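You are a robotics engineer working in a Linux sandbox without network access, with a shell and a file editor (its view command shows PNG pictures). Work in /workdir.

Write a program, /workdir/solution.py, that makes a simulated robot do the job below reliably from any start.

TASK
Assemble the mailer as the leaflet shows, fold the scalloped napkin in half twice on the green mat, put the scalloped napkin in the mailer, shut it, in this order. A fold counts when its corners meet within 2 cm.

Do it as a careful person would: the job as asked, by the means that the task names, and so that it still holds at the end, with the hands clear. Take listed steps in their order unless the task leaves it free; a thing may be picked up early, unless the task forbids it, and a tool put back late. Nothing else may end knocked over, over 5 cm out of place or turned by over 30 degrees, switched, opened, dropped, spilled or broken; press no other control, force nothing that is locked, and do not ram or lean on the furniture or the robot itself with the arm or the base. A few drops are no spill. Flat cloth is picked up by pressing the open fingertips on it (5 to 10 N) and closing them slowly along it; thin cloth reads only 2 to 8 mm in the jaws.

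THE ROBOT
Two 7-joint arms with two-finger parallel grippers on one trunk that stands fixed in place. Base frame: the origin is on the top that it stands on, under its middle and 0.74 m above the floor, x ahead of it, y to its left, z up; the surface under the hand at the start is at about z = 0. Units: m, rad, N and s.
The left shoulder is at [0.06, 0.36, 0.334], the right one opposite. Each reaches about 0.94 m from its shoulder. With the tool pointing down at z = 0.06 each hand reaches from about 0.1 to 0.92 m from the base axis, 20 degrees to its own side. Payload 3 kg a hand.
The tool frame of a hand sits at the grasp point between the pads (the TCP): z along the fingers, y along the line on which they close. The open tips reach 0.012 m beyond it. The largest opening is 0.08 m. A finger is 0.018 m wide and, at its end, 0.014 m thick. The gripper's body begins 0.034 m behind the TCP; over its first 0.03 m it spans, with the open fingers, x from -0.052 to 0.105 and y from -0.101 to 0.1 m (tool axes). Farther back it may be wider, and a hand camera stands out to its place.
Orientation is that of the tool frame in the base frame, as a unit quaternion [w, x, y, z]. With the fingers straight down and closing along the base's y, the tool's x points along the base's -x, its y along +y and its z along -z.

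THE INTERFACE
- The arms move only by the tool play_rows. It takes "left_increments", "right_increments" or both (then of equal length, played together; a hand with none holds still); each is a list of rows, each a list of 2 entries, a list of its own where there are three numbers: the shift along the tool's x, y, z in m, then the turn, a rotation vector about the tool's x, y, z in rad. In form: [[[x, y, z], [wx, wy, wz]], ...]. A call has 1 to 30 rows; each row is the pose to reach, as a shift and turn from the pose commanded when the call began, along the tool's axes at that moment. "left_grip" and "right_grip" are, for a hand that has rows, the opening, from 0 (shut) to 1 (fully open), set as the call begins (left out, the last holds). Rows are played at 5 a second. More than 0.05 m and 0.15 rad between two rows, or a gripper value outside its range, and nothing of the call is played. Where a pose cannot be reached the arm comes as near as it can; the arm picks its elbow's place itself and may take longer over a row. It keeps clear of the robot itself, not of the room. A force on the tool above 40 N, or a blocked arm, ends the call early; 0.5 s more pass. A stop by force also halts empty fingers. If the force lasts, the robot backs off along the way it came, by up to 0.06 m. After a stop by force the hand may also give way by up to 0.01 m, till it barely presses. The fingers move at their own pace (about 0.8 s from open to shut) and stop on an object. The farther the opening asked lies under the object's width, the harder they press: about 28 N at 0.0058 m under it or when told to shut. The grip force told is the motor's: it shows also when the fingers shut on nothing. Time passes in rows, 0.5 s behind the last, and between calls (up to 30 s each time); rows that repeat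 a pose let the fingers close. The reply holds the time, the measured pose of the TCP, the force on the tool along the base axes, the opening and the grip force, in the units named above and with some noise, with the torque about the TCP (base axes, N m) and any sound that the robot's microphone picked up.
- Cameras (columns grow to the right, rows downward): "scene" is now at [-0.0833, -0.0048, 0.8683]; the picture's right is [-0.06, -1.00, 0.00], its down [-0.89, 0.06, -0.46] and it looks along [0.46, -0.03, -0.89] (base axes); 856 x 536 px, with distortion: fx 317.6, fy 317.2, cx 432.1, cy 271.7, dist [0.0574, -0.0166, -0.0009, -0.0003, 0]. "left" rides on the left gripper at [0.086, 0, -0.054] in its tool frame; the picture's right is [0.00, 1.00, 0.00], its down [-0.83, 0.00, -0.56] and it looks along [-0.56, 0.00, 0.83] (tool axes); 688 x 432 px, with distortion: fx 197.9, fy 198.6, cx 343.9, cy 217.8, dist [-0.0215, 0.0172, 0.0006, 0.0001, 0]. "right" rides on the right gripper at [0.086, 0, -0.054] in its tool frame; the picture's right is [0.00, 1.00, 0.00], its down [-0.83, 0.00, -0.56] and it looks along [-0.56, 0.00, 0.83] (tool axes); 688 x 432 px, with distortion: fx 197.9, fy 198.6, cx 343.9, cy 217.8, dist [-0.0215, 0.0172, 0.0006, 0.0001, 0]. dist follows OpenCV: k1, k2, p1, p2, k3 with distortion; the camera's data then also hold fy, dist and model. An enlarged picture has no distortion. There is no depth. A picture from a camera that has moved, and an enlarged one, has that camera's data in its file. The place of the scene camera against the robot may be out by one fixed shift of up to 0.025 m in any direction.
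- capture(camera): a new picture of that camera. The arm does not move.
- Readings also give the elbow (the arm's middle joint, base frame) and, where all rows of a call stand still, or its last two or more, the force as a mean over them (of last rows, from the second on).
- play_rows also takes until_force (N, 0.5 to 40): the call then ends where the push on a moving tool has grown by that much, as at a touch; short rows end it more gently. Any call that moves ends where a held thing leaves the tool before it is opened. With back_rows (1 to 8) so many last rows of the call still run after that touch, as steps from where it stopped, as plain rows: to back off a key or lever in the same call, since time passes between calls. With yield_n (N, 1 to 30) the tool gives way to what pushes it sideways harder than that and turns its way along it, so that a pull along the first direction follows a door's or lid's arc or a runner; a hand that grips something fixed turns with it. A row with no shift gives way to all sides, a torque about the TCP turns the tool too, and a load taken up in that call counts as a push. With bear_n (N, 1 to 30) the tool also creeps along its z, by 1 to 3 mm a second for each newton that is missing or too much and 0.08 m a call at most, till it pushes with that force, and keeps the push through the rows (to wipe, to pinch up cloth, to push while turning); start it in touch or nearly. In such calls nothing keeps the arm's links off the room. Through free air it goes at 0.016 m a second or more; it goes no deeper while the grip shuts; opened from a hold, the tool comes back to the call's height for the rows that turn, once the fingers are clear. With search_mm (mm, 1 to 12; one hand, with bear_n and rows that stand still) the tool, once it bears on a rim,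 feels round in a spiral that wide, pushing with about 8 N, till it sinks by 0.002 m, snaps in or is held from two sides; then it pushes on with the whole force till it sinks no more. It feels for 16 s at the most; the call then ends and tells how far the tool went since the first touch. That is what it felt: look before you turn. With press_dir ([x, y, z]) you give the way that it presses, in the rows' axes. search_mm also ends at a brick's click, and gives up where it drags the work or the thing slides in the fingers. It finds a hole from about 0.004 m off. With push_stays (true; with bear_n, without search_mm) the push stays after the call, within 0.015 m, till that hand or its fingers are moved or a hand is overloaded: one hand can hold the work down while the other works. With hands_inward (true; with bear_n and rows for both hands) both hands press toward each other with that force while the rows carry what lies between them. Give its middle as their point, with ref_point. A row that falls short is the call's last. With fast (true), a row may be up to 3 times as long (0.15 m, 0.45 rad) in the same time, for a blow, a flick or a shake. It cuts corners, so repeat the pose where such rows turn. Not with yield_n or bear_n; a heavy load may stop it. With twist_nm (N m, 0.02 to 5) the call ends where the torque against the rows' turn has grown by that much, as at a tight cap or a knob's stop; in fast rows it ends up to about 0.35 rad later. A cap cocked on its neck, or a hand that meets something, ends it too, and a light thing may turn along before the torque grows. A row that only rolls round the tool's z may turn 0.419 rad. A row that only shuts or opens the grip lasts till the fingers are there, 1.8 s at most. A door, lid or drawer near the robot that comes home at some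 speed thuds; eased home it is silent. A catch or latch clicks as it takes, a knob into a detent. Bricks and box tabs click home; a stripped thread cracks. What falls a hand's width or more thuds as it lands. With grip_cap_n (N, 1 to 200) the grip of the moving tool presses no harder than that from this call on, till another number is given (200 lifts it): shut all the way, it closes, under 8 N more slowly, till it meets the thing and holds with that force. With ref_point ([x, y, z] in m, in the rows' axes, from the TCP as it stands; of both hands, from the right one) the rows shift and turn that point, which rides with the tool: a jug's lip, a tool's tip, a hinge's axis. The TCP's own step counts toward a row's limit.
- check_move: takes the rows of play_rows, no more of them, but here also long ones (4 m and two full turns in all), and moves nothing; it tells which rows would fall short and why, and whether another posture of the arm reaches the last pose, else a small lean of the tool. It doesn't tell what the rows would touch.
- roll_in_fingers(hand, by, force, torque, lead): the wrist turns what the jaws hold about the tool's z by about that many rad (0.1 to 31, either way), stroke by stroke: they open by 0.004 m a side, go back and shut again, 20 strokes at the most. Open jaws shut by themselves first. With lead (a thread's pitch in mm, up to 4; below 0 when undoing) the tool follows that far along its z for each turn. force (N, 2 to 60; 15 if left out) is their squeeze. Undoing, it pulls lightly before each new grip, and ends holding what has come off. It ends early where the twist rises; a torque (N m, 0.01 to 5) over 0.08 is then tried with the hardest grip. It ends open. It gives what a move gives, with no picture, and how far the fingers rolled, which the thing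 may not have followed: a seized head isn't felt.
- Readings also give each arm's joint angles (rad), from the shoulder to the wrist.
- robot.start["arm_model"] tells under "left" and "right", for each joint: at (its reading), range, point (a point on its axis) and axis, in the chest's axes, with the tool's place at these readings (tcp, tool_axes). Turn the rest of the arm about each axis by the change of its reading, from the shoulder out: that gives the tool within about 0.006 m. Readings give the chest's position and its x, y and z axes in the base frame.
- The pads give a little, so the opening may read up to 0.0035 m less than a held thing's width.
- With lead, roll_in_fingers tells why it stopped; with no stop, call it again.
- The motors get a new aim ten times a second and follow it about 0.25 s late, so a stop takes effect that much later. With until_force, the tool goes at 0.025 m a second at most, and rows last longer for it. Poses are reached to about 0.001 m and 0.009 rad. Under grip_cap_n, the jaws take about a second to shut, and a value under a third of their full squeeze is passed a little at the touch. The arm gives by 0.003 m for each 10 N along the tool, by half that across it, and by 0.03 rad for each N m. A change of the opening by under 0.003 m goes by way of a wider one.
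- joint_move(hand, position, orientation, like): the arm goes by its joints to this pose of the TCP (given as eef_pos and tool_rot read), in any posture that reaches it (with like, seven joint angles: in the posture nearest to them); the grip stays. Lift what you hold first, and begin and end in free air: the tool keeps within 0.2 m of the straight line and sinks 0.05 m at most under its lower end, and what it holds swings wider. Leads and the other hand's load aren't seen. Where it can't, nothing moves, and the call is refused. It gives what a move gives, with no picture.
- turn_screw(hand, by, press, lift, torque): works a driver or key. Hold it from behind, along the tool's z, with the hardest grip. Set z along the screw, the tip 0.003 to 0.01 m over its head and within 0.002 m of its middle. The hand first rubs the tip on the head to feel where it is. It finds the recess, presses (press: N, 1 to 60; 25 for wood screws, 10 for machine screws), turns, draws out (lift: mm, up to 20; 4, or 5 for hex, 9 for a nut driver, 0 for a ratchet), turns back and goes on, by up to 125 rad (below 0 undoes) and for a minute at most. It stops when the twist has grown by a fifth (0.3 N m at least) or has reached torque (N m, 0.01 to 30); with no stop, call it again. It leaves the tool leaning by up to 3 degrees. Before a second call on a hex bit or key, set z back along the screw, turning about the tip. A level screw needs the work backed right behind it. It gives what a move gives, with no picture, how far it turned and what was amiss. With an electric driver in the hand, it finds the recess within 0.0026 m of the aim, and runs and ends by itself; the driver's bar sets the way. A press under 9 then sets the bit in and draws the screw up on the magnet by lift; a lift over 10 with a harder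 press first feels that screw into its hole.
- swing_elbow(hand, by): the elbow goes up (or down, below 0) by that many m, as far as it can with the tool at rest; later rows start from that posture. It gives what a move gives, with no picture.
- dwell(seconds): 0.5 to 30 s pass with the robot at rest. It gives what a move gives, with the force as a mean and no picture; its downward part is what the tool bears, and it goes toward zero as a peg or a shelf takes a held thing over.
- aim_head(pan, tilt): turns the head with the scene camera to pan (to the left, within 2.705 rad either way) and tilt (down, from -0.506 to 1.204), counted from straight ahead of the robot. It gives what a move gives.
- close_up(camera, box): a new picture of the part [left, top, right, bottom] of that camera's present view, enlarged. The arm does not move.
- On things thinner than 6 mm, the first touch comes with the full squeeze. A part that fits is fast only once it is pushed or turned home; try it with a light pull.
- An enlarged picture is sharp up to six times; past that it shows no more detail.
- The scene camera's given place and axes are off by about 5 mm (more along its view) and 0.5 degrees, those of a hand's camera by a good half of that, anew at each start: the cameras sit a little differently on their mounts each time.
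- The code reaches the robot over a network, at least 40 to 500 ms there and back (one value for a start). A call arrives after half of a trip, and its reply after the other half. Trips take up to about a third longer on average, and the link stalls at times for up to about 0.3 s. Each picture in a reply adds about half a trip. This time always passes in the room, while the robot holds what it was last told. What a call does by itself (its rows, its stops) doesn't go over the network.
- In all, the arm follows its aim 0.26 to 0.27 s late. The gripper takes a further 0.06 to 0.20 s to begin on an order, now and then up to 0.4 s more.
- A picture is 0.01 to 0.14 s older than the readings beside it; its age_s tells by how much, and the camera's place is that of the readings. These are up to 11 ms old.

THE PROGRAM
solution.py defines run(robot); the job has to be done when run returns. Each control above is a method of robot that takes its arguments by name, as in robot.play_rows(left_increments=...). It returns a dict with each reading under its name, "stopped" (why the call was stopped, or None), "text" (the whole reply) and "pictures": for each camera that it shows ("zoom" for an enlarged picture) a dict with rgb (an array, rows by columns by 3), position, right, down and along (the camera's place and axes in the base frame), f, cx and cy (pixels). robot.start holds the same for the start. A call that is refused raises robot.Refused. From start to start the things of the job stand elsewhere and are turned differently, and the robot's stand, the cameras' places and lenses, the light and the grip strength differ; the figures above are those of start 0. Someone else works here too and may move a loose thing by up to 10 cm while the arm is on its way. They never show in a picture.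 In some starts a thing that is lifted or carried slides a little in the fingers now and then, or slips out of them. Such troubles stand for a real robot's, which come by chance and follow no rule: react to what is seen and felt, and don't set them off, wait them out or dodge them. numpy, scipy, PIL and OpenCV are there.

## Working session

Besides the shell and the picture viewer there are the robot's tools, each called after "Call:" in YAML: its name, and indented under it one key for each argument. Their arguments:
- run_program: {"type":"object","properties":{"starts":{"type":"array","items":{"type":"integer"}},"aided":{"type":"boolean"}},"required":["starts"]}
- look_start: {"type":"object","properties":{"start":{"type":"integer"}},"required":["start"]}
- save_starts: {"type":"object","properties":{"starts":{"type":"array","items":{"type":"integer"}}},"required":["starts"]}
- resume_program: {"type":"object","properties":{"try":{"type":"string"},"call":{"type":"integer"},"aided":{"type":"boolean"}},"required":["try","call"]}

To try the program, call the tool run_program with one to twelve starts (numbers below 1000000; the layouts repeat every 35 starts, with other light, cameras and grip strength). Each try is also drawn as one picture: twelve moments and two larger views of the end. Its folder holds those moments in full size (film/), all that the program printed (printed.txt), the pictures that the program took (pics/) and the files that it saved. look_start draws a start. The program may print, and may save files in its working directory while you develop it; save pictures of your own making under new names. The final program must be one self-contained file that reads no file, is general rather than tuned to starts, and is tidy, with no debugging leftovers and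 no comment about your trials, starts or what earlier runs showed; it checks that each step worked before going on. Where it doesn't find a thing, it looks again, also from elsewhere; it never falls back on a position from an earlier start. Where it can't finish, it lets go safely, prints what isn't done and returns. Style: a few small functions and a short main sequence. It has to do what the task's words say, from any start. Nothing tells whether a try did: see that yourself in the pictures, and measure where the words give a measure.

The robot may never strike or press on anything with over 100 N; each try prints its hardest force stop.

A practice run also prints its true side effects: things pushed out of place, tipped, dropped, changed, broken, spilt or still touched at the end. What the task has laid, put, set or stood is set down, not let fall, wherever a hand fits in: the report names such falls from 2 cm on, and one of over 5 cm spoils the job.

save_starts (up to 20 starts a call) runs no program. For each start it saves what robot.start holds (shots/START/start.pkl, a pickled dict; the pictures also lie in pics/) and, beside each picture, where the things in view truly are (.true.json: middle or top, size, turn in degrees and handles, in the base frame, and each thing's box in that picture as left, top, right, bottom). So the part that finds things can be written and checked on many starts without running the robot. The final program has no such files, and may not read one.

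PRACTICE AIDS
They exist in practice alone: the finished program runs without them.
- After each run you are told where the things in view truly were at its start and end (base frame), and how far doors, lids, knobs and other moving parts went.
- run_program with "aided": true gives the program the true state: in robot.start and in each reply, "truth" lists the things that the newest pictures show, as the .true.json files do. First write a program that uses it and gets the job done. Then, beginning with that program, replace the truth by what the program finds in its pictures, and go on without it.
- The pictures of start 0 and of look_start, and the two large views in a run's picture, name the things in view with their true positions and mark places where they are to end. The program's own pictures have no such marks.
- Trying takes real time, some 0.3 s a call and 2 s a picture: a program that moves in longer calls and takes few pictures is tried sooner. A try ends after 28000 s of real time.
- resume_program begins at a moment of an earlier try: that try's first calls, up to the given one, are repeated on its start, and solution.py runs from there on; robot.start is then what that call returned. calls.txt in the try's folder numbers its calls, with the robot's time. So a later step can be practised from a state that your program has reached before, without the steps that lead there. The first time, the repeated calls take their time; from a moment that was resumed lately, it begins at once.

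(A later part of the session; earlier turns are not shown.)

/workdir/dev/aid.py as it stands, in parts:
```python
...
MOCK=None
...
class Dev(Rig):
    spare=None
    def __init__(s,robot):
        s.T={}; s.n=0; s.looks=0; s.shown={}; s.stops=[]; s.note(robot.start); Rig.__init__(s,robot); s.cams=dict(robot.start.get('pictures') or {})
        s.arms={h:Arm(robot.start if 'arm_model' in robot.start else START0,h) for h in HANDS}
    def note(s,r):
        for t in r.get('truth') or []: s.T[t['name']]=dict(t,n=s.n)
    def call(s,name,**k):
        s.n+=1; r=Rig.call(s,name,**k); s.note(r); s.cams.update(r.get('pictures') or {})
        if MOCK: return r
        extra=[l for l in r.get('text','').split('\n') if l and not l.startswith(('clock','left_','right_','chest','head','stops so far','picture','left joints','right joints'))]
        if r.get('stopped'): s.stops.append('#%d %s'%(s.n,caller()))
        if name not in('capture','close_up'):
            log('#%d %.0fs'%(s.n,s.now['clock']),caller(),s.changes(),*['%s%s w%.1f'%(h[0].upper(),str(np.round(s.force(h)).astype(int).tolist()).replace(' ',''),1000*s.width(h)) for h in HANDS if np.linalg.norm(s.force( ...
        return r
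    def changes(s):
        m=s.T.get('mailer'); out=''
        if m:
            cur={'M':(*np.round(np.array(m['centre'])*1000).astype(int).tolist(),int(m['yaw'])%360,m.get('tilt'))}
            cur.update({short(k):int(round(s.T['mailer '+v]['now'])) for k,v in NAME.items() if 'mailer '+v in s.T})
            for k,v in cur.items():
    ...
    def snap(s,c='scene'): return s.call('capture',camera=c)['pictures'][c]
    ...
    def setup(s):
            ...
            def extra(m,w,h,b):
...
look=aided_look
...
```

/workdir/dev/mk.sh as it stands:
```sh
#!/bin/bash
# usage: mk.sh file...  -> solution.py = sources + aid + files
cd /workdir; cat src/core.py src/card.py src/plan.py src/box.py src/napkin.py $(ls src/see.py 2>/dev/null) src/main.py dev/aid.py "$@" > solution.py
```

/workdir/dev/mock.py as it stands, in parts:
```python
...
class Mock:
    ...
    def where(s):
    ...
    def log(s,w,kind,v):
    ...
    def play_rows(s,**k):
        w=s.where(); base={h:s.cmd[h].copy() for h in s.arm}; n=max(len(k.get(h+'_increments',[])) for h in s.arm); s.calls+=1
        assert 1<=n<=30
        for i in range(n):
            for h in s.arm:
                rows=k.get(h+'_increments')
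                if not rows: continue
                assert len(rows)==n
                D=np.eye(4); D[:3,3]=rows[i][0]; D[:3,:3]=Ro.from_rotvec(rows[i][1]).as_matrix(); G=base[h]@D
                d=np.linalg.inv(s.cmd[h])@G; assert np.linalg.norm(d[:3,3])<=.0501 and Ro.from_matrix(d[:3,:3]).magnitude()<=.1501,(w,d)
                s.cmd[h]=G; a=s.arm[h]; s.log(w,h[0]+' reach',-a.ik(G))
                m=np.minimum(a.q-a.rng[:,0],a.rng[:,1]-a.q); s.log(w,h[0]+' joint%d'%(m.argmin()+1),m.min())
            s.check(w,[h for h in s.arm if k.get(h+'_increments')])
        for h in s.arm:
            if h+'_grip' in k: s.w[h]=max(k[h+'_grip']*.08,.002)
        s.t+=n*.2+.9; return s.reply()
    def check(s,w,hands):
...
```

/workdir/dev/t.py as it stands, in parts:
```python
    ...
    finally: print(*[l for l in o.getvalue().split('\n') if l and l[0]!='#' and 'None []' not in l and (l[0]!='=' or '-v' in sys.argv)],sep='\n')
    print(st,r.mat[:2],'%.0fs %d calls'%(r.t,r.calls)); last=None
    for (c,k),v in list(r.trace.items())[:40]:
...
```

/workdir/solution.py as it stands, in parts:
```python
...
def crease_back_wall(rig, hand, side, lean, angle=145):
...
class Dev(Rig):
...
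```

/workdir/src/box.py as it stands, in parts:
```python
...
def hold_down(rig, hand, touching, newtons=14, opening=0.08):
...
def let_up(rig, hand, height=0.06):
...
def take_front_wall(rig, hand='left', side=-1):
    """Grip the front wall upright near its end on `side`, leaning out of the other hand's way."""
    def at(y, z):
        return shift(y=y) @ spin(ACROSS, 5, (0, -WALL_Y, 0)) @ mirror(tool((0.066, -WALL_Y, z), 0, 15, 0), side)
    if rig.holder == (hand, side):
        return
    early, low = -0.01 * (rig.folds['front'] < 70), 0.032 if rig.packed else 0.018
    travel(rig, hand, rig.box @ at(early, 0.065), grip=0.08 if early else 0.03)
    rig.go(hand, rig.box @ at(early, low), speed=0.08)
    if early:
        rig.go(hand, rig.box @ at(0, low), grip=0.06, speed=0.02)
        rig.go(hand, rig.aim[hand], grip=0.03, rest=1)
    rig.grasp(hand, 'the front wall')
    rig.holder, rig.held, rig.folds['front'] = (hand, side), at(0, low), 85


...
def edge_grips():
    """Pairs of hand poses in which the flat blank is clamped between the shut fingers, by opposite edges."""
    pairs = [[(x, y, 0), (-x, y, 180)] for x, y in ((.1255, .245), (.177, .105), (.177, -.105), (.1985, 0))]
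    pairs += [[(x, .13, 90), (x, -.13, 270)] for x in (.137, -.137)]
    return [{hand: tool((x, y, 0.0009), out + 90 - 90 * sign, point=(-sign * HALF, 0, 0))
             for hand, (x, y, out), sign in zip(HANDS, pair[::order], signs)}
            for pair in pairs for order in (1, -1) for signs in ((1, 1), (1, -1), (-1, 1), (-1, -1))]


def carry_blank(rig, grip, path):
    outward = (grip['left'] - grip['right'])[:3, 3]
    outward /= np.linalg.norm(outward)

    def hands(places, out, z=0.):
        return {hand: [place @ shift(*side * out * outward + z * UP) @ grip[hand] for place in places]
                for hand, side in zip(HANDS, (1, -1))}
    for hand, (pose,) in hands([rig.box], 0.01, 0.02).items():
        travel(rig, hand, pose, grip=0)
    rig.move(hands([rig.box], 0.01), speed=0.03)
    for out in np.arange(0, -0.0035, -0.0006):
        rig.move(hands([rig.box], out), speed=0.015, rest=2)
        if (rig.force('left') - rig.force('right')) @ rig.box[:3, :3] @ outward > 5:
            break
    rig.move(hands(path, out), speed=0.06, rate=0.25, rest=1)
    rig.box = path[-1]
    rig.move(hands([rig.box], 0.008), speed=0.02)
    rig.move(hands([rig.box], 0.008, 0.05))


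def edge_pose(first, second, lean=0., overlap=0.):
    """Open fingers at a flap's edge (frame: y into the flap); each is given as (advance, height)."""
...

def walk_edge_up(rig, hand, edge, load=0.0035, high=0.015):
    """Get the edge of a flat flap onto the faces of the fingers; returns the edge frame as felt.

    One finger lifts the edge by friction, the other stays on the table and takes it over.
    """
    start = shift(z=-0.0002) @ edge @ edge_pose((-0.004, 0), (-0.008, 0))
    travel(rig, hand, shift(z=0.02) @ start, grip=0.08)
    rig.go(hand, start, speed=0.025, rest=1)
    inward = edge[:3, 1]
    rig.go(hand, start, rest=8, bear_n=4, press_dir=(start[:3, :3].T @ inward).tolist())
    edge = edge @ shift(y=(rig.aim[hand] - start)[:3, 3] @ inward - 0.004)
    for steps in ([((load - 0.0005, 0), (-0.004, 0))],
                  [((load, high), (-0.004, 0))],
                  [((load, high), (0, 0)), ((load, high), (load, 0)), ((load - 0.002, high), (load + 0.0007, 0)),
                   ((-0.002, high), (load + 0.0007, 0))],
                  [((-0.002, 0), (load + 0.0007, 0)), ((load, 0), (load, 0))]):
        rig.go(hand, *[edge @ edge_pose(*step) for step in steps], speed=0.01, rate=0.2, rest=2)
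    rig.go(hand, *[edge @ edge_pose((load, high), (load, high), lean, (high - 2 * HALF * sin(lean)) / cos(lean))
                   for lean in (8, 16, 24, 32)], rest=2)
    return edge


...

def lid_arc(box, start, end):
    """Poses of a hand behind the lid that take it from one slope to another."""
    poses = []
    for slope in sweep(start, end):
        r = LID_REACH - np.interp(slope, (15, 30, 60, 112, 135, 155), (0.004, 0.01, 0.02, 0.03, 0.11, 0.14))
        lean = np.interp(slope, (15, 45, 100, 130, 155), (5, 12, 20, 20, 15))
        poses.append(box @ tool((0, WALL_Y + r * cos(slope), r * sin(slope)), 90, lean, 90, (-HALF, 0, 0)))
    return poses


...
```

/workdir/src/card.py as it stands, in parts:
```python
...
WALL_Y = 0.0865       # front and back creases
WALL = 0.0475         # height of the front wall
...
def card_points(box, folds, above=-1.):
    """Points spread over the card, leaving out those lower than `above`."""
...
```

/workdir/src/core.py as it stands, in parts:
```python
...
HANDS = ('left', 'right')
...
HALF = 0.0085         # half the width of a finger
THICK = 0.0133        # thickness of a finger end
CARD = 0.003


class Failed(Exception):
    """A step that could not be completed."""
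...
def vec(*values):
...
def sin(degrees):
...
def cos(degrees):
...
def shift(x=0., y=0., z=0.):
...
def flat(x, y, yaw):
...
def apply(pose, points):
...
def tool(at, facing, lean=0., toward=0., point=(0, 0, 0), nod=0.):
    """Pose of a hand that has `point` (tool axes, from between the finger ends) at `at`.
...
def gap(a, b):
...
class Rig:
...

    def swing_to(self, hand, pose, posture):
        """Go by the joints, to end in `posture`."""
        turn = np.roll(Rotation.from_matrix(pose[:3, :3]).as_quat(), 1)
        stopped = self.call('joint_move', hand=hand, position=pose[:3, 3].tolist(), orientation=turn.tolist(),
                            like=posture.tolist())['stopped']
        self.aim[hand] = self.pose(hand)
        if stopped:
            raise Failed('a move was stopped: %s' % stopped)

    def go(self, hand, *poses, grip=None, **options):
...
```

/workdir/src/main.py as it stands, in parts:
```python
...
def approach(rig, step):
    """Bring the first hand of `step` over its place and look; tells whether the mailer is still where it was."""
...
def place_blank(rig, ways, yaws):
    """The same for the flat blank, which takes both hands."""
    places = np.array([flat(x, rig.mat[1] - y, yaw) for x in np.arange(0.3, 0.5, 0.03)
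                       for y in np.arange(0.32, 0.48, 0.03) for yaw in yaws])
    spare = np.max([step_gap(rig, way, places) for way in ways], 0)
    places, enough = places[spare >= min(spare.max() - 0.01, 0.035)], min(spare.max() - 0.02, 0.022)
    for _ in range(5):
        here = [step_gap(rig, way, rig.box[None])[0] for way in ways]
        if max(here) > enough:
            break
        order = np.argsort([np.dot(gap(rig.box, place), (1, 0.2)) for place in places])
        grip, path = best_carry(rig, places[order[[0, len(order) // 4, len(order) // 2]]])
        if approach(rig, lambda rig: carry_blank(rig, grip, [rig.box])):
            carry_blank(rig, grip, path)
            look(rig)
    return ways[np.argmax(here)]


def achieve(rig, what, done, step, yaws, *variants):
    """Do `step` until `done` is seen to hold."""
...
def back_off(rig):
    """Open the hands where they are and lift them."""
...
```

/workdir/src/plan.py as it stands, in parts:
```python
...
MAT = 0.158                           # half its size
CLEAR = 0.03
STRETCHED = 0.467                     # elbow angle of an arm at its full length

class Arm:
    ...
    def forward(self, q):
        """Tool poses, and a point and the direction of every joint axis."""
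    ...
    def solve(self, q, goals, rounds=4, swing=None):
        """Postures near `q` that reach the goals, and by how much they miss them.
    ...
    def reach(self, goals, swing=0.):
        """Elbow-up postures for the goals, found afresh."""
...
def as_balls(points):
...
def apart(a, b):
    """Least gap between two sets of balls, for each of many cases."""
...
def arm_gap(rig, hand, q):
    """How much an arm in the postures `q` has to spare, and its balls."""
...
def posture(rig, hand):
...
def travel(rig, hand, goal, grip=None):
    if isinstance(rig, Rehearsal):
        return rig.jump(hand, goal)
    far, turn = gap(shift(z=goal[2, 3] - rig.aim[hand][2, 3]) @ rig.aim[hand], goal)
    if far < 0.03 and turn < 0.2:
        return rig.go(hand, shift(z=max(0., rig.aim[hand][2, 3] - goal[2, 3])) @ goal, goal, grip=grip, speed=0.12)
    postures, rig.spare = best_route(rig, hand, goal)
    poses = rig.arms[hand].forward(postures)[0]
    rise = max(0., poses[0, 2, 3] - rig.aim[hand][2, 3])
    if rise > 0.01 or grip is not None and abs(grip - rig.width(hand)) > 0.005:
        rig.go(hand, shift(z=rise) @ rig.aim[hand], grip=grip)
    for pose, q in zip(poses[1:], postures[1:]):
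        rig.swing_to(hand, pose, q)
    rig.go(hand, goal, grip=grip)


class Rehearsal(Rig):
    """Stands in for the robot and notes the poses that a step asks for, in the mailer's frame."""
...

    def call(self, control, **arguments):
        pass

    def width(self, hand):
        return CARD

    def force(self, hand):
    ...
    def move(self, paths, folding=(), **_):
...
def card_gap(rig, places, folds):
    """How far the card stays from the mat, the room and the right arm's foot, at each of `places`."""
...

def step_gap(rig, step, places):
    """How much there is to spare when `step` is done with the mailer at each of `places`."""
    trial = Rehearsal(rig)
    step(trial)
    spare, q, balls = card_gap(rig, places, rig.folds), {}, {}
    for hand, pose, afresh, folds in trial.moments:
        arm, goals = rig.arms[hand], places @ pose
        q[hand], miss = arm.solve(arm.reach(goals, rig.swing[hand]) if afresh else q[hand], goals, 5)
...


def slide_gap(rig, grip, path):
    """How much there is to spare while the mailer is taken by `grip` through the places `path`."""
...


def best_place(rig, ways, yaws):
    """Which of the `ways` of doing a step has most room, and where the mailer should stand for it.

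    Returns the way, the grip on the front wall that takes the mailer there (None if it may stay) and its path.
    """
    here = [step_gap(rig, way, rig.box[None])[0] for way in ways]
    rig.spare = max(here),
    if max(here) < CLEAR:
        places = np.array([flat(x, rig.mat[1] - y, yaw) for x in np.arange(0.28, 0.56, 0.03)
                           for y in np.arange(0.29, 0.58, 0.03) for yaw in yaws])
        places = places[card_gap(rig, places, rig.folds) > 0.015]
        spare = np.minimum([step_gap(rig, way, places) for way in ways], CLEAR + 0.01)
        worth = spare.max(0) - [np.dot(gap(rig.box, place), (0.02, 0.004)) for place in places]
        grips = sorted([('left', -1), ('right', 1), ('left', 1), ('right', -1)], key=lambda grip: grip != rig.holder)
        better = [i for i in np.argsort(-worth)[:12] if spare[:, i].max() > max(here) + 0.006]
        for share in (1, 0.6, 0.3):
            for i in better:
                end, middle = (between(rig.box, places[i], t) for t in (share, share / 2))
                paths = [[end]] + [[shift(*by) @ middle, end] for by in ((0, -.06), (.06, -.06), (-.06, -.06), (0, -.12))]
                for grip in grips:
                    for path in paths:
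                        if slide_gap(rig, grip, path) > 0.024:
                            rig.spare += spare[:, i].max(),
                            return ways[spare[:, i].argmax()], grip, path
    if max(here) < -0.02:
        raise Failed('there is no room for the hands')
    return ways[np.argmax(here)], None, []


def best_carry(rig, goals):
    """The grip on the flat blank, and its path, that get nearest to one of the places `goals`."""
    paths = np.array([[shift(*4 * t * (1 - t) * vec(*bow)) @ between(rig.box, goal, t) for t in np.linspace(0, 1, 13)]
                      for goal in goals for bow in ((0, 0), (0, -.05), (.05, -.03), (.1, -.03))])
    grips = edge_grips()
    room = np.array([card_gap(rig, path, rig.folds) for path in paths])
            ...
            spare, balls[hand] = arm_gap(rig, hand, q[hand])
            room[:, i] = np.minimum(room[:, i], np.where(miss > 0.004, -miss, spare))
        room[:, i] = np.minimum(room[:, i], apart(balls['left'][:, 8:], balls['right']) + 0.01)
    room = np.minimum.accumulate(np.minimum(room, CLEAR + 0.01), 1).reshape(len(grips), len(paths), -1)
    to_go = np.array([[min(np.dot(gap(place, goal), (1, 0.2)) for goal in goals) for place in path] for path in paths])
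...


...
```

```bash
cd /workdir; echo '--20'; awk '/^-- crease_back_wall/{f=1} f' runs/062_start20/log.txt | grep -v 'stand_clear\|approach' | cut -c1-135 | head -75
```

```text
--20
-- crease_back_wall('right', 1, 18) at call 148
#149 222s hold_down:1  L[0,0,0] w79.8 
#150 223s hold_down:2  
#151 225s hold_down:2  L[-2,6,15] w79.8 
#152 226s crease_back_wall:3  L[-1,6,15] w79.8 R[1,0,0] w49.6 
#153 229s crease_back_wall:3  M=(455,-335,2,149,0) B=15 L=-3 L[0,3,14] w79.8 
#154 230s crease_back_wall:3  B=12 L[0,3,14] w79.8 R[0,1,0] w49.6 
     route spare right 0.003 crease_back_wall [ 0.275 -0.63   0.053]
#155 237s crease_back_wall:4  B=16 L[-1,2,13] w79.8 
#156 239s crease_back_wall:4  L[0,1,14] w79.8 
#157 243s crease_back_wall:5  L[0,2,15] w79.8 
#158 248s crease_back_wall:6  L[1,2,14] w79.8 
#159 249s let_up:1  
#160 250s let_up:2  
   look 18 moved 1mm 0.2deg 
== crease_back_wall ('right', 1, 18) [0.044] None []
   look 19 moved 0mm 0.0deg 
-- crease_back_wall('right', 1, 18) at call 167
#168 255s hold_down:1  L[0,0,0] w79.8 
#169 255s hold_down:2  
#170 257s hold_down:2  L[-2,3,15] w79.8 
#171 259s crease_back_wall:3  L[-2,5,15] w79.8 
#172 260s crease_back_wall:3  L[-2,4,15] w79.8 R[0,0,-1] w49.6 
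#173 267s crease_back_wall:4  B=112 L=9 L[-2,2,15] w79.7 
#174 269s crease_back_wall:4  B=137 L=15 rb=-2 L[-2,2,14] w79.7 R[0,1,3] w49.6 
#175 274s crease_back_wall:5  L=12 rb=-5 L[-2,3,15] w79.7 R[0,1,3] w49.6 
#176 278s crease_back_wall:6  M=(456,-335,2,149,0) B=76 L=1 rb=-1 L[-1,3,14] w79.7 
#177 279s let_up:1  M=(455,-334,2,149,0) 
#178 280s let_up:2  
   look 20 moved 1mm 0.2deg 
== fold_ears ('right', 1) [-0.337  0.04 ] ('right', -1) [(0.46, -0.45, 204), (0.46, -0.41, 260)]
   look 21 moved 0mm 0.1deg 
#190 294s take_front_wall:7  R[1,0,1] w79.8 
#191 295s take_front_wall:8  
#192 296s take_front_wall:10  R[0,1,0] w59.7 
#193 297s take_front_wall:11  M=(447,-344,2,147,0) B=74 R[1,0,0] w29.5 
#194 299s take_front_wall:12  M=(457,-334,2,149,0) F=84 B=71 R[-2,0,13] w2.7 
#195 305s slide_box:2  M=(462,-380,2,260,0) B=67 R[2,0,7] w2.7 
   look 22 moved 2mm 0.3deg 
== fold_ears ('right', 1) [0.042] None []
#199 307s let_go:3  R[2,-1,8] w2.7 
#200 309s release:1  M=(470,-382,2,259,0) F=46 R[0,0,0] w79.7 
#201 311s release:2  
   look 23 moved 8mm 1.1deg 
-- fold_ears('right', 1) at call 209
#210 324s take_front_wall:7  L[-1,1,0] w79.8 
#211 325s take_front_wall:8  
#212 327s take_front_wall:10  L[0,0,-1] w59.8 
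#213 328s take_front_wall:11  M=(483,-386,2,257,0) L[0,0,0] w29.8 
#214 330s take_front_wall:12  M=(472,-382,2,259,0) F=84 L[0,0,6] w2.9 
#215 331s hold_front_wall:2  L[-1,4,12] w2.9 
#216 333s fold_ear:19  M=(472,-383,2,259,0) L[-2,4,13] w2.9 R[0,1,-1] w0.2 
#217 335s fold_ear:19  L[-2,3,13] w2.9 
#218 336s fold_ear:19  L[0,1,11] w2.9 R[0,0,0] w0.2 
#219 341s fold_ear:20  rf=160 L[0,2,12] w2.9 R[0,0,-2] w0.2 
#220 344s fold_ear:21  L[0,2,12] w2.9 
#221 347s fold_ear:22  rf=92 L[-1,1,11] w2.9 
#222 348s fold_ear:23  L[0,0,11] w2.9 
#223 349s fold_ear:19  L[0,2,11] w2.9 R[0,0,0] w0.2 
#224 351s fold_ear:19  L[-1,0,11] w2.9 
#225 352s fold_ear:19  L[0,-2,10] w2.9 R[1,-1,0] w0.2 
#226 357s fold_ear:20  M=(475,-380,2,261,0) B=60 rb=151 L[-1,2,10] w2.9 R[-2,-1,1] w0.2 
#227 361s fold_ear:21  M=(474,-381,2,260,0) rb=154 L[-1,2,11] w2.9 
#228 363s fold_ear:22  M=(473,-382,2,259,0) rb=88 L[0,2,13] w2.9 
#229 365s fold_ear:23  M=(472,-382,2,259,0) L[0,4,12] w2.9 
   look 24 moved 2mm 0.4deg 
== fold_ears ('left', -1) [-0.036  0.034] ('left', -1) [(0.46, -0.38, 320)]
#236 374s slide_box:2  M=(459,-350,2,320,0) B=62 L[1,1,2] w2.8 
   look 25 moved 1mm 0.3deg 
== fold_ears ('left', -1) [0.034] None []
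#240 376s let_go:3  L[1,0,5] w2.8 
#241 378s release:1  M=(466,-344,2,318,0) F=46 L[1,1,-1] w79.9 
#242 380s release:2  
   look 26 moved 9mm 1.7deg 
-- fold_ears('left', -1) at call 249
```

```bash
cd /workdir; python3 - <<'E'
import pickle,glob,numpy as np
for s in (22,8,12,24,20,0,6):
    last=None
    for f in sorted(glob.glob(f'runs/062_start{s}/look*.pkl')):
        d=pickle.load(open(f,'rb')); t=d['T'].get('mailer leaflet')
        if t:
            c=np.r_[t['centre'][:2],t['yaw']/300]
            if last is not None and abs(c-last).max()>.0015: print(s,f[-11:],d['n'],t['n'],d['step'],c)
            last=c
E
grep -h 'crease_back_wall:[5-8]' runs/062_start{8,12,22,24}/log.txt | cut -c1-120; echo; grep -B2 -A3 'fold_ear:19.*stopped' runs/062_start{22,24}/log.txt -h | cut -c1-130;  grep -B4 -A3 'close_side:29.*stopped' runs/062_start24/log.txt | cut -c1-130
```

```text
22 look042.pkl 521 514 pack [ 0.632       0.32       -0.30666667]
#144 239s crease_back_wall:5  B=138 L=12 lb=-5 L[-4,3,18] w79.5 R[0,1,4] w50.0 
#145 243s crease_back_wall:6  B=129 L=5 lb=-1 lw=1 L[-4,2,16] w79.5 the left forearm leant on something, up to 5 N
#175 326s crease_back_wall:5  L=14 rb=-5 L[0,5,17] w79.7 R[0,0,2] w49.6 
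#176 330s crease_back_wall:6  B=76 L=3 rb=-1 L[0,5,17] w79.7 
#185 310s crease_back_wall:5  B=138 L=14 rb=-4 L[-4,4,21] w80.0 R[0,1,2] w49.6 
#186 315s crease_back_wall:6  B=76 L=3 rb=-1 L[-1,4,20] w80.0 
#183 267s crease_back_wall:5  lb=-5 L[-1,2,11] w80.2 R[1,0,2] w49.7 
#184 272s crease_back_wall:6  B=76 L=4 lb=-1 L[-1,1,10] w80.2 

#271 476s fold_ear:19  L[1,0,0] w0.0 R[-1,1,14] w2.6 
#272 478s fold_ear:19  M=(435,-96,2,299,0) L[1,0,1] w0.0 R[-1,1,14] w2.6 
#273 480s fold_ear:19  L[0,-1,0] w0.0 stopped in row 5 (left hand): the force on the tool passed its limit at 40 N (the readings
#274 481s fold_ear:19  M=(435,-97,2,298,0) L[0,-5,11] w0.0 R[-1,4,13] w2.6 
#275 482s fold_ear:19  L[0,-5,9] w0.0 R[-2,3,16] w2.6 
#276 488s fold_ear:20  M=(437,-101,2,297,0) lb=157 R[-1,-6,15] w2.6 
--
#255 389s fold_ear:19  L[-1,0,0] w0.0 R[-1,1,13] w3.0 
#256 391s fold_ear:19  L[1,0,-1] w0.0 R[0,1,14] w3.0 
#257 393s fold_ear:19  L[0,3,4] w0.0 stopped in row 5 (left hand): the force on the tool passed its limit at 40 N (the readings
#258 395s fold_ear:19  L[2,4,5] w0.0 R[-1,2,14] w3.0 
#259 395s fold_ear:19  L[3,4,6] w0.0 R[-1,1,16] w3.0 
#260 401s fold_ear:20  M=(503,-348,2,307,0) B=66 lb=154 R[0,-4,14] w3.0 
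#284 442s close_side:29  lf=106 lb=101 lo=87 lt=88 L[2,-5,22] w37.4 R[4,-5,16] w3.0 
#285 444s close_side:30  lf=109 lb=115 lo=92 lt=90 li=-2 L[-2,9,30] w0.2 R[1,-5,14] w2.9 
#286 446s click_home:2  L[-3,8,31] w0.2 R[0,-4,14] w2.9 
#287 447s close_side:32  lf=102 lb=103 lo=81 lt=94 li=6 L[1,2,28] w25.3 R[1,-5,14] w2.9 
#288 449s close_side:29  lf=94 lb=97 lt=91 L[-1,0,3] w27.1 R[-1,-1,0] w2.9 stopped in row 3 (left hand): the force on the tool pas
#289 450s close_side:29  lf=92 lt=94 L[-2,4,40] w27.1 R[0,-5,18] w2.9 
#290 451s close_side:29  M=(429,-349,2,281,0) lf=90 lb=94 lt=91 li=8 L[1,0,4] w27.1 R[0,-2,-1] w2.9 stopped in row 2 (left hand): 
#291 453s back_off:3  M=(429,-350,2,281,0) lf=95 lo=88 lt=83 li=6 L[-1,1,2] w39.9 R[0,0,0] w39.6 
#292 455s back_off:4  M=(438,-373,2,286,0) F=48 lf=93 lb=89 lo=51 lt=52 li=2 
   look 28 moved 29mm 4.1deg 
```

```bash
cd /workdir; grep -h 'leant\|blocked\|short\|reach' runs/062_start*/log.txt | cut -c1-170 | head; awk '/fold_tuck/{f=1} f' runs/062_start22/log.txt | awk '/pack/{f=1} f' | cut -c1-110 | sed -n 14,95p
```

```text
#65 105s walk_edge_up:9  L[1,3,0] w79.7 R[3,2,23] w78.9 the left forearm leant on something, up to 24 N
#66 106s walk_edge_up:16  M=(388,-201,2,160,0) L[4,9,2] w79.6 R[0,-3,22] w79.9 the left forearm leant on something, up to 18 N
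#86 127s walk_edge_up:16  M=(324,-112,2,171,0) L[-3,-1,2] w79.7 R[1,0,17] w79.0 the left forearm leant on something, up to 34 N | stopped in row 3 (right hand): the arm w
#87 129s walk_edge_up:16  M=(324,-114,2,171,0) L[-2,-1,1] w79.7 R[1,1,5] w79.5 the right forearm leant on something, up to 22 N | stopped in row 2 (right hand): the arm 
#88 130s back_off:3  L[0,0,0] w39.5 R[0,0,0] w40.4 the right forearm leant on something, up to 13 N
#89 133s back_off:4  the right forearm leant on something, up to 7 N
#337 520s stand_clear:10  R[0,2,19] w3.0 left hand out of reach, approached as far as the arm can: row 1 (row 1: the arm would meet
#179 258s raise_back_wall:7  M=(395,-419,74,210,56) F=29 B=56 L[1,3,-2] w2.6 R[-6,2,22] w0.0 left hand out of reach, approached as far as the arm can: row 21 (row 21: the
#143 234s crease_back_wall:4  B=136 L=14 T=-4 lb=-2 lw=-7 L[-4,3,17] w79.5 R[0,1,3] w50.0 the left forearm leant on something, up to 12 N
#145 243s crease_back_wall:6  B=129 L=5 lb=-1 lw=1 L[-4,2,16] w79.5 the left forearm leant on something, up to 5 N
#449 802s slide_box:2  M=(460,-130,2,230,0) L[2,0,3] w2.4 
   look 40 moved 0mm 0.3deg 
== pack -1 [0.041] None []
#453 804s let_go:3  M=(458,-130,2,230,0) L[0,0,3] w2.9 
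#454 806s release:1  M=(459,-130,2,230,0) L[0,0,1] w29.8 
#455 808s release:2  
#456 810s stand_clear:10  
#457 813s stand_clear:10  
#458 814s stand_clear:10  
   look 41 moved 1mm 0.3deg 
#463 820s fold_by_ridge:5  
#464 822s fold_by_ridge:5  R[0,0,0] w28.3 
#465 825s fold_by_ridge:5  
#466 827s fold_by_ridge:5  L[0,-1,-1] w27.7 
#467 828s pinch:3  R[0,0,0] w28.3 
#468 830s pinch:7  R[-1,0,6] w28.3 
#469 836s pinch:7  R[0,0,5] w1.9 
#470 838s pinch:8  R[0,1,2] w1.9 
#471 839s pinch:13  
#472 840s pinch:3  L[0,0,1] w27.7 
#473 842s pinch:10  L[0,0,0] w1.7 
#474 844s pinch:13  
#475 847s fold_by_ridge:9  
#476 853s lay:2  R[0,0,2] w1.9 
#477 854s lay:4  L[0,-1,0] w13.6 R[1,0,0] w14.1 
#478 856s lay:6  
#479 859s stand_clear:10  R[2,0,-1] w14.1 
#480 861s stand_clear:10  
#481 863s stand_clear:10  
#482 865s stand_clear:10  
#483 867s stand_clear:10  
#484 868s stand_clear:10  
#486 870s fold_over:7  L[0,0,0] w43.8 
#487 873s fold_over:7  
#488 874s fold_over:7  L[-1,-1,0] w43.8 
#489 876s pinch:3  L[-1,1,1] w43.8 
#490 878s pinch:7  L[-1,-1,1] w43.5 stopped in row 4 (left hand): the force on the tool passed its limit at 40
#491 879s pinch:13  
#492 880s pinch:3  L[-1,0,2] w43.7 
#493 882s pinch:7  L[-1,0,2] w43.7 stopped in row 4 (left hand): the force on the tool passed its limit at 40 
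#494 884s pinch:13  
#495 885s pinch:3  L[0,0,1] w43.8 
#496 887s pinch:10  L[2,0,-1] w1.6 
#497 888s pinch:13  
#498 893s fold_over:9  
#499 895s fold_over:12  L[-1,0,0] w39.7 
#500 898s fold_over:13  
#501 899s fold_over:15  
#502 901s stand_clear:10  
#503 904s stand_clear:10  
#504 905s stand_clear:10  
#506 907s pick_napkin:3  R[0,-1,0] w43.8 
#507 910s pick_napkin:3  
#508 912s pick_napkin:3  R[-1,0,0] w43.8 
#509 914s pinch:3  R[0,0,2] w43.8 
#510 915s pinch:7  R[-1,-2,7] w44.1 
#511 918s pinch:7  R[0,-2,6] w2.7 
#512 919s pinch:8  R[0,-1,3] w2.7 
#513 920s pinch:13  
#514 923s pick_napkin:5  
#515 926s lay_in_box:3  
#516 928s lay_in_box:3  
#517 934s lay:2  
#518 936s lay:4  R[1,0,0] w13.6 
#519 938s lay:6  
#520 939s lay_in_box:5  
   look 42 moved 0mm 0.0deg 
== shut_lid (66, 52) [-0.083  0.04 ] ('left', -1) [(0.37, -0.35, 280)]
#525 945s stand_clear:10  
#526 948s stand_clear:10  
#527 949s stand_clear:10  
#528 952s approach:11  
#529 953s approach:11  
   look 43 moved 0mm 0.1deg 
#533 956s take_front_wall:7  L[0,0,0] w29.8 
#534 958s take_front_wall:8  
#535 960s take_front_wall:12  M=(458,-129,2,230,0) L[1,0,1] w3.7 
#536 963s slide_box:2  M=(368,-70,2,280,0) 
   look 44 moved 2mm 0.0deg 
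== shut_lid (66, 52) [0.04] None []
#540 966s let_go:3  L[0,0,2] w3.7 
#541 968s release:1  M=(367,-70,2,280,0) L[-1,0,-1] w30.1 
```

```bash
cd /workdir; python3 - <<'E'
def sub(f,*pairs):
    s=open(f).read()
    for a,b in pairs:
        assert a in s,(f,a)
        s=s.replace(a,b)
    open(f,'w').write(s)
def between(f,a,b,new):
    s=open(f).read(); i=s.index(a); j=s.index(b,i); open(f,'w').write(s[:i]+new+s[j:])
import inspect
open('dev/ed.py','w').write('''def sub(f,*pairs):
    s=open(f).read()
    for a,b in pairs:
        assert a in s,(f,a)
        s=s.replace(a,b)
    open(f,'w').write(s)
def between(f,a,b,new):
    s=open(f).read(); i=s.index(a); j=s.index(b,i) if b else len(s); open(f,'w').write(s[:i]+new+s[j:])
''')
between('src/core.py','    def swing_to','    def go(','''    def settle(self, hand):
        """Take the aim of a hand at rest from its readings, which clears what has crept in."""
        self.aim[hand] = shift(*-GIVE * self.force(hand)) @ self.pose(hand)

    def swing_to(self, hand, goal):
        """Go by the joints to the posture `goal`, or lead the hand along that way if the robot sees none."""
        poses = self.arms[hand].forward(np.linspace(self.now[hand + '_joint angles'], goal, 8)[1:])[0]
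        turn = np.roll(Rotation.from_matrix(poses[-1, :3, :3]).as_quat(), 1)
        try:
            reply = self.call('joint_move', hand=hand, position=poses[-1, :3, 3].tolist(), orientation=turn.tolist(),
                              like=goal.tolist())
        except Failed:
            return self.go(hand, *poses, speed=0.15, rate=0.6)
        self.aim[hand] = self.pose(hand)
        if reply['stopped']:
            raise Failed('a move was stopped: %s' % reply['stopped'])

''')
sub('src/core.py',("CARD = 0.003\n","CARD = 0.003\nGIVE = np.array([0.00015, 0.00015, 0.0003])     # how far an arm yields to a newton\n"))
sub('src/plan.py',("""    poses = rig.arms[hand].forward(postures)[0]
    rise = max(0., poses[0, 2, 3] - rig.aim[hand][2, 3])""","""    rise = max(0., rig.arms[hand].forward(postures)[0][0, 2, 3] - rig.aim[hand][2, 3])"""),
("""    for pose, q in zip(poses[1:], postures[1:]):
        rig.swing_to(hand, pose, q)""","""    for q in postures[1:]:
        rig.swing_to(hand, q)"""),
("""    def call(self, control, **arguments):
        pass
""","""    def call(self, control, **arguments):
        pass

    def settle(self, hand):
        pass
"""))
between('src/plan.py','def step_gap','def slide_gap','''def arms_gap(left, right):
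    """How much there is to spare between the arms; their forearms do not go quite where they are expected."""
    return np.min([apart(left[:, 8:], right[:, :19]) - 0.005, apart(left[:, 8:19], right[:, 19:]),
                   apart(left[:, 19:], right[:, 19:]) + 0.025], 0)


def step_gap(rig, step, places):
    """How much there is to spare when `step` is done with the mailer at each of `places`."""
    trial = Rehearsal(rig)
    step(trial)
    spare, q, balls = {'card': card_gap(rig, places, rig.folds)}, {}, {}

    def note(kind, room):
        spare[kind] = np.minimum(spare.get(kind, 1), room)
    for hand, pose, afresh, folds in trial.moments:
        arm, goals = rig.arms[hand], places @ pose
        q[hand], miss = arm.solve(arm.reach(goals, rig.swing[hand]) if afresh else q[hand], goals, 5)
        room, balls[hand] = arm_gap(rig, hand, q[hand])
        note(hand, np.where(miss > 0.004, -miss, room))
        links = np.concatenate([some[:, 8:21] for some in balls.values()], 1)
        links[..., :3] = (links[..., :3] - places[:, None, :3, 3]) @ places[:, :3, :3]
        note('lid', apart(links, as_balls(card_points(np.eye(4), folds, 0.1))) + 0.01)
        if len(balls) == 2:
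            note('arms', arms_gap(balls['left'], balls['right']))
    return AMPLE - np.linalg.norm(np.maximum(0, AMPLE - np.array(list(spare.values()))), axis=0)


''')
between('src/plan.py','def best_place','def best_carry','''def best_place(rig, ways, yaws):
    """Which of the `ways` of doing a step has most room, and where the mailer should stand for it.

    Returns the way, the grip on the front wall that takes the mailer there (None if it may stay) and its path.
    """
    here = [step_gap(rig, way, rig.box[None])[0] for way in ways]
    rig.spare = max(here),
    best, least = (ways[np.argmax(here)], None, []), min(max(here), 0.024)
    if max(here) < CLEAR:
        places = np.array([flat(x, rig.mat[1] - y, yaw) for x in np.arange(0.28, 0.56, 0.03)
                           for y in np.arange(0.29, 0.58, 0.03) for yaw in yaws])
        places = places[card_gap(rig, places, rig.folds) > 0.015]
        spare = np.array([step_gap(rig, way, places) for way in ways])
        worth = spare.max(0) - [np.dot(gap(rig.box, place), (0.02, 0.004)) for place in places]
        grips = sorted([('left', -1), ('right', 1), ('left', 1), ('right', -1)], key=lambda grip: grip != rig.holder)
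        better = [i for i in np.argsort(-worth)[:12] if spare[:, i].max() > max(here) + 0.006]
        for share in (1, 0.6, 0.3):
            for i in better:
                end, middle = (between(rig.box, places[i], t) for t in (share, share / 2))
                paths = [[end]] + [[shift(*by) @ middle, end] for by in ((0, -.06), (.06, -.06), (-.06, -.06), (0, -.12))]
                for grip in grips:
                    for path in paths:
                        room = slide_gap(rig, grip, path)
                        if room > least + 0.002:
                            best, least = (ways[spare[:, i].argmax()], grip, path), room
                            rig.spare = max(here), spare[:, i].max(), room
                        if room > 0.026:
                            return best
    if least < -0.02:
        raise Failed('there is no room for the hands')
    return best


''')
sub('src/plan.py',("CLEAR = 0.03\n","CLEAR, AMPLE = 0.03, 0.04             # room to spare that will do, and past which more is no better\n"),
("room[:, i] = np.minimum(room[:, i], np.where(miss > 0.004, -miss, spare))","""off_mat = abs(poses[:, :2, 3] - rig.mat).max(1) - MAT - 0.005
            room[:, i] = np.min([room[:, i], np.where(miss > 0.004, -miss, spare), off_mat], 0)"""),
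("apart(balls['left'][:, 8:], balls['right']) + 0.01)\n    room = np.minimum.acc","arms_gap(balls['left'], balls['right']))\n    room = np.minimum.acc"),
("np.minimum(room, CLEAR + 0.01), 1)","np.minimum(room, AMPLE), 1)"))
sub('src/main.py',("min(spare.max() - 0.01, 0.035)], min(spare.max() - 0.02, 0.022)","spare.max() - 0.005], spare.max() - 0.012"))
sub('src/box.py',("""    rig.go(hand, rig.box @ at(early, low), speed=0.08)
    if early:
        rig.go(hand, rig.box @ at(0, low), grip=0.06, speed=0.02)
        rig.go(hand, rig.aim[hand], grip=0.03, rest=1)
    rig.grasp""","""    rig.go(hand, rig.box @ at(early, 0.011 if early else low), speed=0.08)
    if early:
        rig.go(hand, rig.box @ at(0, 0.011), grip=0.06, speed=0.02)
        rig.go(hand, rig.aim[hand], grip=0.03, rest=1)
        rig.go(hand, rig.box @ at(0, low + 0.002), grip=0, speed=0.01)
        rig.go(hand, rig.box @ at(0, low), speed=0.01)
    rig.grasp"""),
("""    rig.move(hands([rig.box], 0.01), speed=0.03)
    for out in np.arange(0, -0.0035, -0.0006):""","""    rig.move(hands([rig.box], 0.01, 0.003), speed=0.05, rest=2)
    for hand in HANDS:
        rig.settle(hand)
    rig.move(hands([rig.box], 0.01), speed=0.02)
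    for out in np.arange(0, -0.0035, -0.0006):"""),
("rig.move(hands(path, out), speed=0.06","rig.move(hands([rig.box] + path, out, 0.003), speed=0.06"),
("""    rig.move(hands([rig.box], 0.008), speed=0.02)""","""    rig.move(hands([rig.box], 0.008, 0.003), speed=0.02)"""),
("tool((x, y, 0.0009), out","tool((x, y, 0.001), out"))
between('src/box.py','def walk_edge_up','def lid_arc','''def walk_edge_up(rig, hand, edge, push=4.5, low=0.0008, high=0.015):
    """Get the edge of a flat flap onto the faces of the fingers; returns the edge frame as felt.

    One finger lifts the edge by friction, the other stays low and takes it over.
    """
    start = edge @ edge_pose((-0.004, low), (-0.008, low))
    travel(rig, hand, shift(z=0.02) @ start, grip=0.08)
    rig.go(hand, shift(z=0.003) @ start, speed=0.05, rest=2)
    rig.settle(hand)
    rig.go(hand, start, speed=0.02)
    edge, inward = edge @ shift(y=-0.004), edge[:3, 1]
    leaning = [((0, z), (0, z), lean, (z - 0.002 - 2 * HALF * sin(lean)) / cos(lean))
               for lean, z in zip((8, 16, 24, 32), np.linspace(high, 0.018, 4))]
    for steps, rest in (([((0, low), (-0.004, low))], 8),
                        ([((0, high), (-0.004, low)), ((0, high), (0, low)), ((-0.004, high), (0, low))], 1),
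                        ([((-0.004, 0.002), (0, 0.002)), ((0, 0.002), (0, 0.002))] + leaning, 1)):
        poses = [edge @ edge_pose(*step) for step in steps]
        rig.go(hand, *poses, speed=0.006, rate=0.2 if len(steps) > 3 else 0.08, rest=rest, bear_n=push,
               press_dir=(rig.aim[hand][:3, :3].T @ inward).tolist())
        edge = edge @ shift(y=(rig.aim[hand] - poses[-1])[:3, 3] @ inward)
    return edge


def raise_front_wall(rig, facing=180):
    hold_down(rig, 'right', rig.box @ tool((0, 0.04, CARD + 0.0533 * sin(5.5)), facing, 5.5, 90), 18)
    edge = walk_edge_up(rig, 'left', rig.box @ flat(0, -WALL_Y - WALL, 0))
    arc = [(WALL * (1 - cos(t)) + 0.003, 0.012 + WALL * sin(t)) for t in (10, 18, 26, 35, 50, 70, 90)]
    rig.go('left', *[edge @ edge_pose(p, p, 35, 0.007) for p in arc], speed=0.02, rate=0.3, rest=2)
    rig.go('left', shift(*-0.045 * edge[:3, 1]) @ rig.aim['left'], speed=0.04)
    rig.folds['front'] = 48
    let_up(rig, 'right')


''')
sub('dev/aid.py',("""        if name not in('capture','close_up'):
            log(""","""        if name not in('capture','close_up'):
            b=[s.arms[h].balls(posture(s,h)) for h in HANDS]; g=apart(b[0][:,8:],b[1][:,:19])[0]; g=min(g,apart(b[0][:,8:19],b[1][:,19:])[0])
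            if g<.025: extra.insert(0,'gap%.0f'%(1000*g))
            if s.errs:
              for h in HANDS:
                rows=k.get(h+'_increments'); want=apply(s.aim[h],rows[-1][0]) if rows else vec(*k['position']) if k.get('hand')==h else None
                if want is not None: extra.insert(0,'e'+h[0]+str(np.round(1000*(s.pose(h)[:3,3]-want),1).tolist()).replace(' ',''))
            log("""),("    spare=None\n","    spare=None; errs=False\n"),("' | '.join(extra)[:90]","' | '.join(extra)[:150]"))
E
cat > dev/g1.py <<'E'

@guarded
def run(r):
    r.errs=True; r.setup(); r.go('left',shift(-.04,0,.05)@r.aim['left']); look(r); r.step='gait'
    ways=[lambda rig,f=f:raise_front_wall(rig,f) for f in(180,0)]
    way=place_blank(r,ways,range(150,221,10)); facing=way.__defaults__[0]; approach(r,way); print('facing',facing,r.changes(),end=' ')
    for push,low in((4.5,.0008),(3.5,.0008),(6,.0008),(4.5,.0014)):
        log('-- push',push,low); n=len(r.stops)
        try:
            hold_down(r,'right',r.box@tool((0,0.04,CARD+0.0533*sin(5.5)),facing,5.5,90),18)
            edge=walk_edge_up(r,'left',r.box@flat(0,-WALL_Y-WALL,0),push,low)
            if not MOCK: r.snap('left'); print('p%s:t%s/s%d'%(push,r.T['mailer'].get('tilt'),len(r.stops)-n),end=' ')
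            r.go('left',shift(*-.02*edge[:3,1])@r.aim['left'],speed=.02); r.go('left',shift(z=.02)@edge@edge_pose((-.012,0),(-.012,0))); let_up(r,'right',.015)
        except Failed as e: print('p%s:F'%push,end=' '); back_off(r)
        look(r)
    achieve(r, 'raise the front wall', lambda f: f['front'] > 35, raise_front_wall, (150, 220), (180,), (0,))
    achieve(r, 'raise the back wall', lambda f: f['back'] > 16, raise_back_wall, (180, 240), ())
    achieve(r, 'stand the back wall up', lambda f: f['back'] > 66, crease_back_wall, (150, 230),
            *[('right', side, lean) for side in (1, -1) for lean in (1, 18)])
E
sed -i 's/        s.t+=n\*.2+.9; return/        s.maxbear=max(getattr(s,"maxbear",0),n*("bear_n" in k)); s.t+=n*.2+.9; return/' dev/mock.py; sed -i "s/calls'%(r.t,r.calls));/calls'%(r.t,r.calls),r.maxbear);/" dev/t.py
dev/mk.sh dev/g1.py; (python3 dev/t.py -v 6 2 > /tmp/m1.txt 2>&1 &) ; python3 dev/t.py -v 22 13 > /tmp/m2.txt; sleep 3; cat /tmp/m1.txt /tmp/m2.txt | cut -c1-170
```

```text
facing 180  M=(241,-179,2,216,0) == raise_back_wall () [-0.039  0.04   0.041] ('left', -1) [(0.43, -0.44, 200)]
== crease_back_wall ('right', 1, 18) [-0.056  0.039  0.044] ('right', 1) [(0.4, -0.32, 180)]
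stops
22 [0.37 0.28] 353s 146 calls 26
     route spare right -0.000 carry_blank [ 0.277 -0.447  0.033]
facing 180  M=(354,-239,2,221,0) == raise_back_wall () [0.025 0.039 0.043] ('left', -1) [(0.43, -0.41, 200)]
== crease_back_wall ('right', 1, 18) [-0.038  0.04   0.046] ('left', 1) [(0.46, -0.32, 190)]
stops
13 [0.32 0.13] 364s 154 calls 26
```

```bash
cd /workdir; sleep 15; cat /tmp/m1.txt | cut -c1-170
```

```text
(no output)
```

```bash
cd /workdir; sleep 20; cat /tmp/m1.txt | cut -c1-170; ps aux | grep t.py | head -3
```

```text
agent     8258  0.0  0.0   4320  2660 ?        S    20:55   0:00 grep t.py
```

```bash
cd /workdir; sleep 10; cat /tmp/m1.txt | cut -c1-170; cat > /tmp/g2.py <<'E'
import sys,time; sys.path[:0]=['/workdir','/workdir/dev']
import solution as S,mock,numpy as np
r=mock.Mock(6); S.MOCK=r; rig=S.Dev(r); rig.step=''; rig.setup()
rig.box=S.flat(.376,-.389,209); rig.folds.update(front=47,back=23)
t=time.time(); print(S.best_place(rig,[lambda r,v=v:S.crease_back_wall(r,*v) for v in [('right', side, lean) for side in (1, -1) for lean in (1, 18)]],range(150,231,10))[1],time.time()-t)
E
python3 /tmp/g2.py
```

```text
==  ('right', 1, 18) [-0.074  0.017  0.026] ('left', -1) [(0.4, -0.44, 191)]
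('left', -1) 49.193617820739746
```

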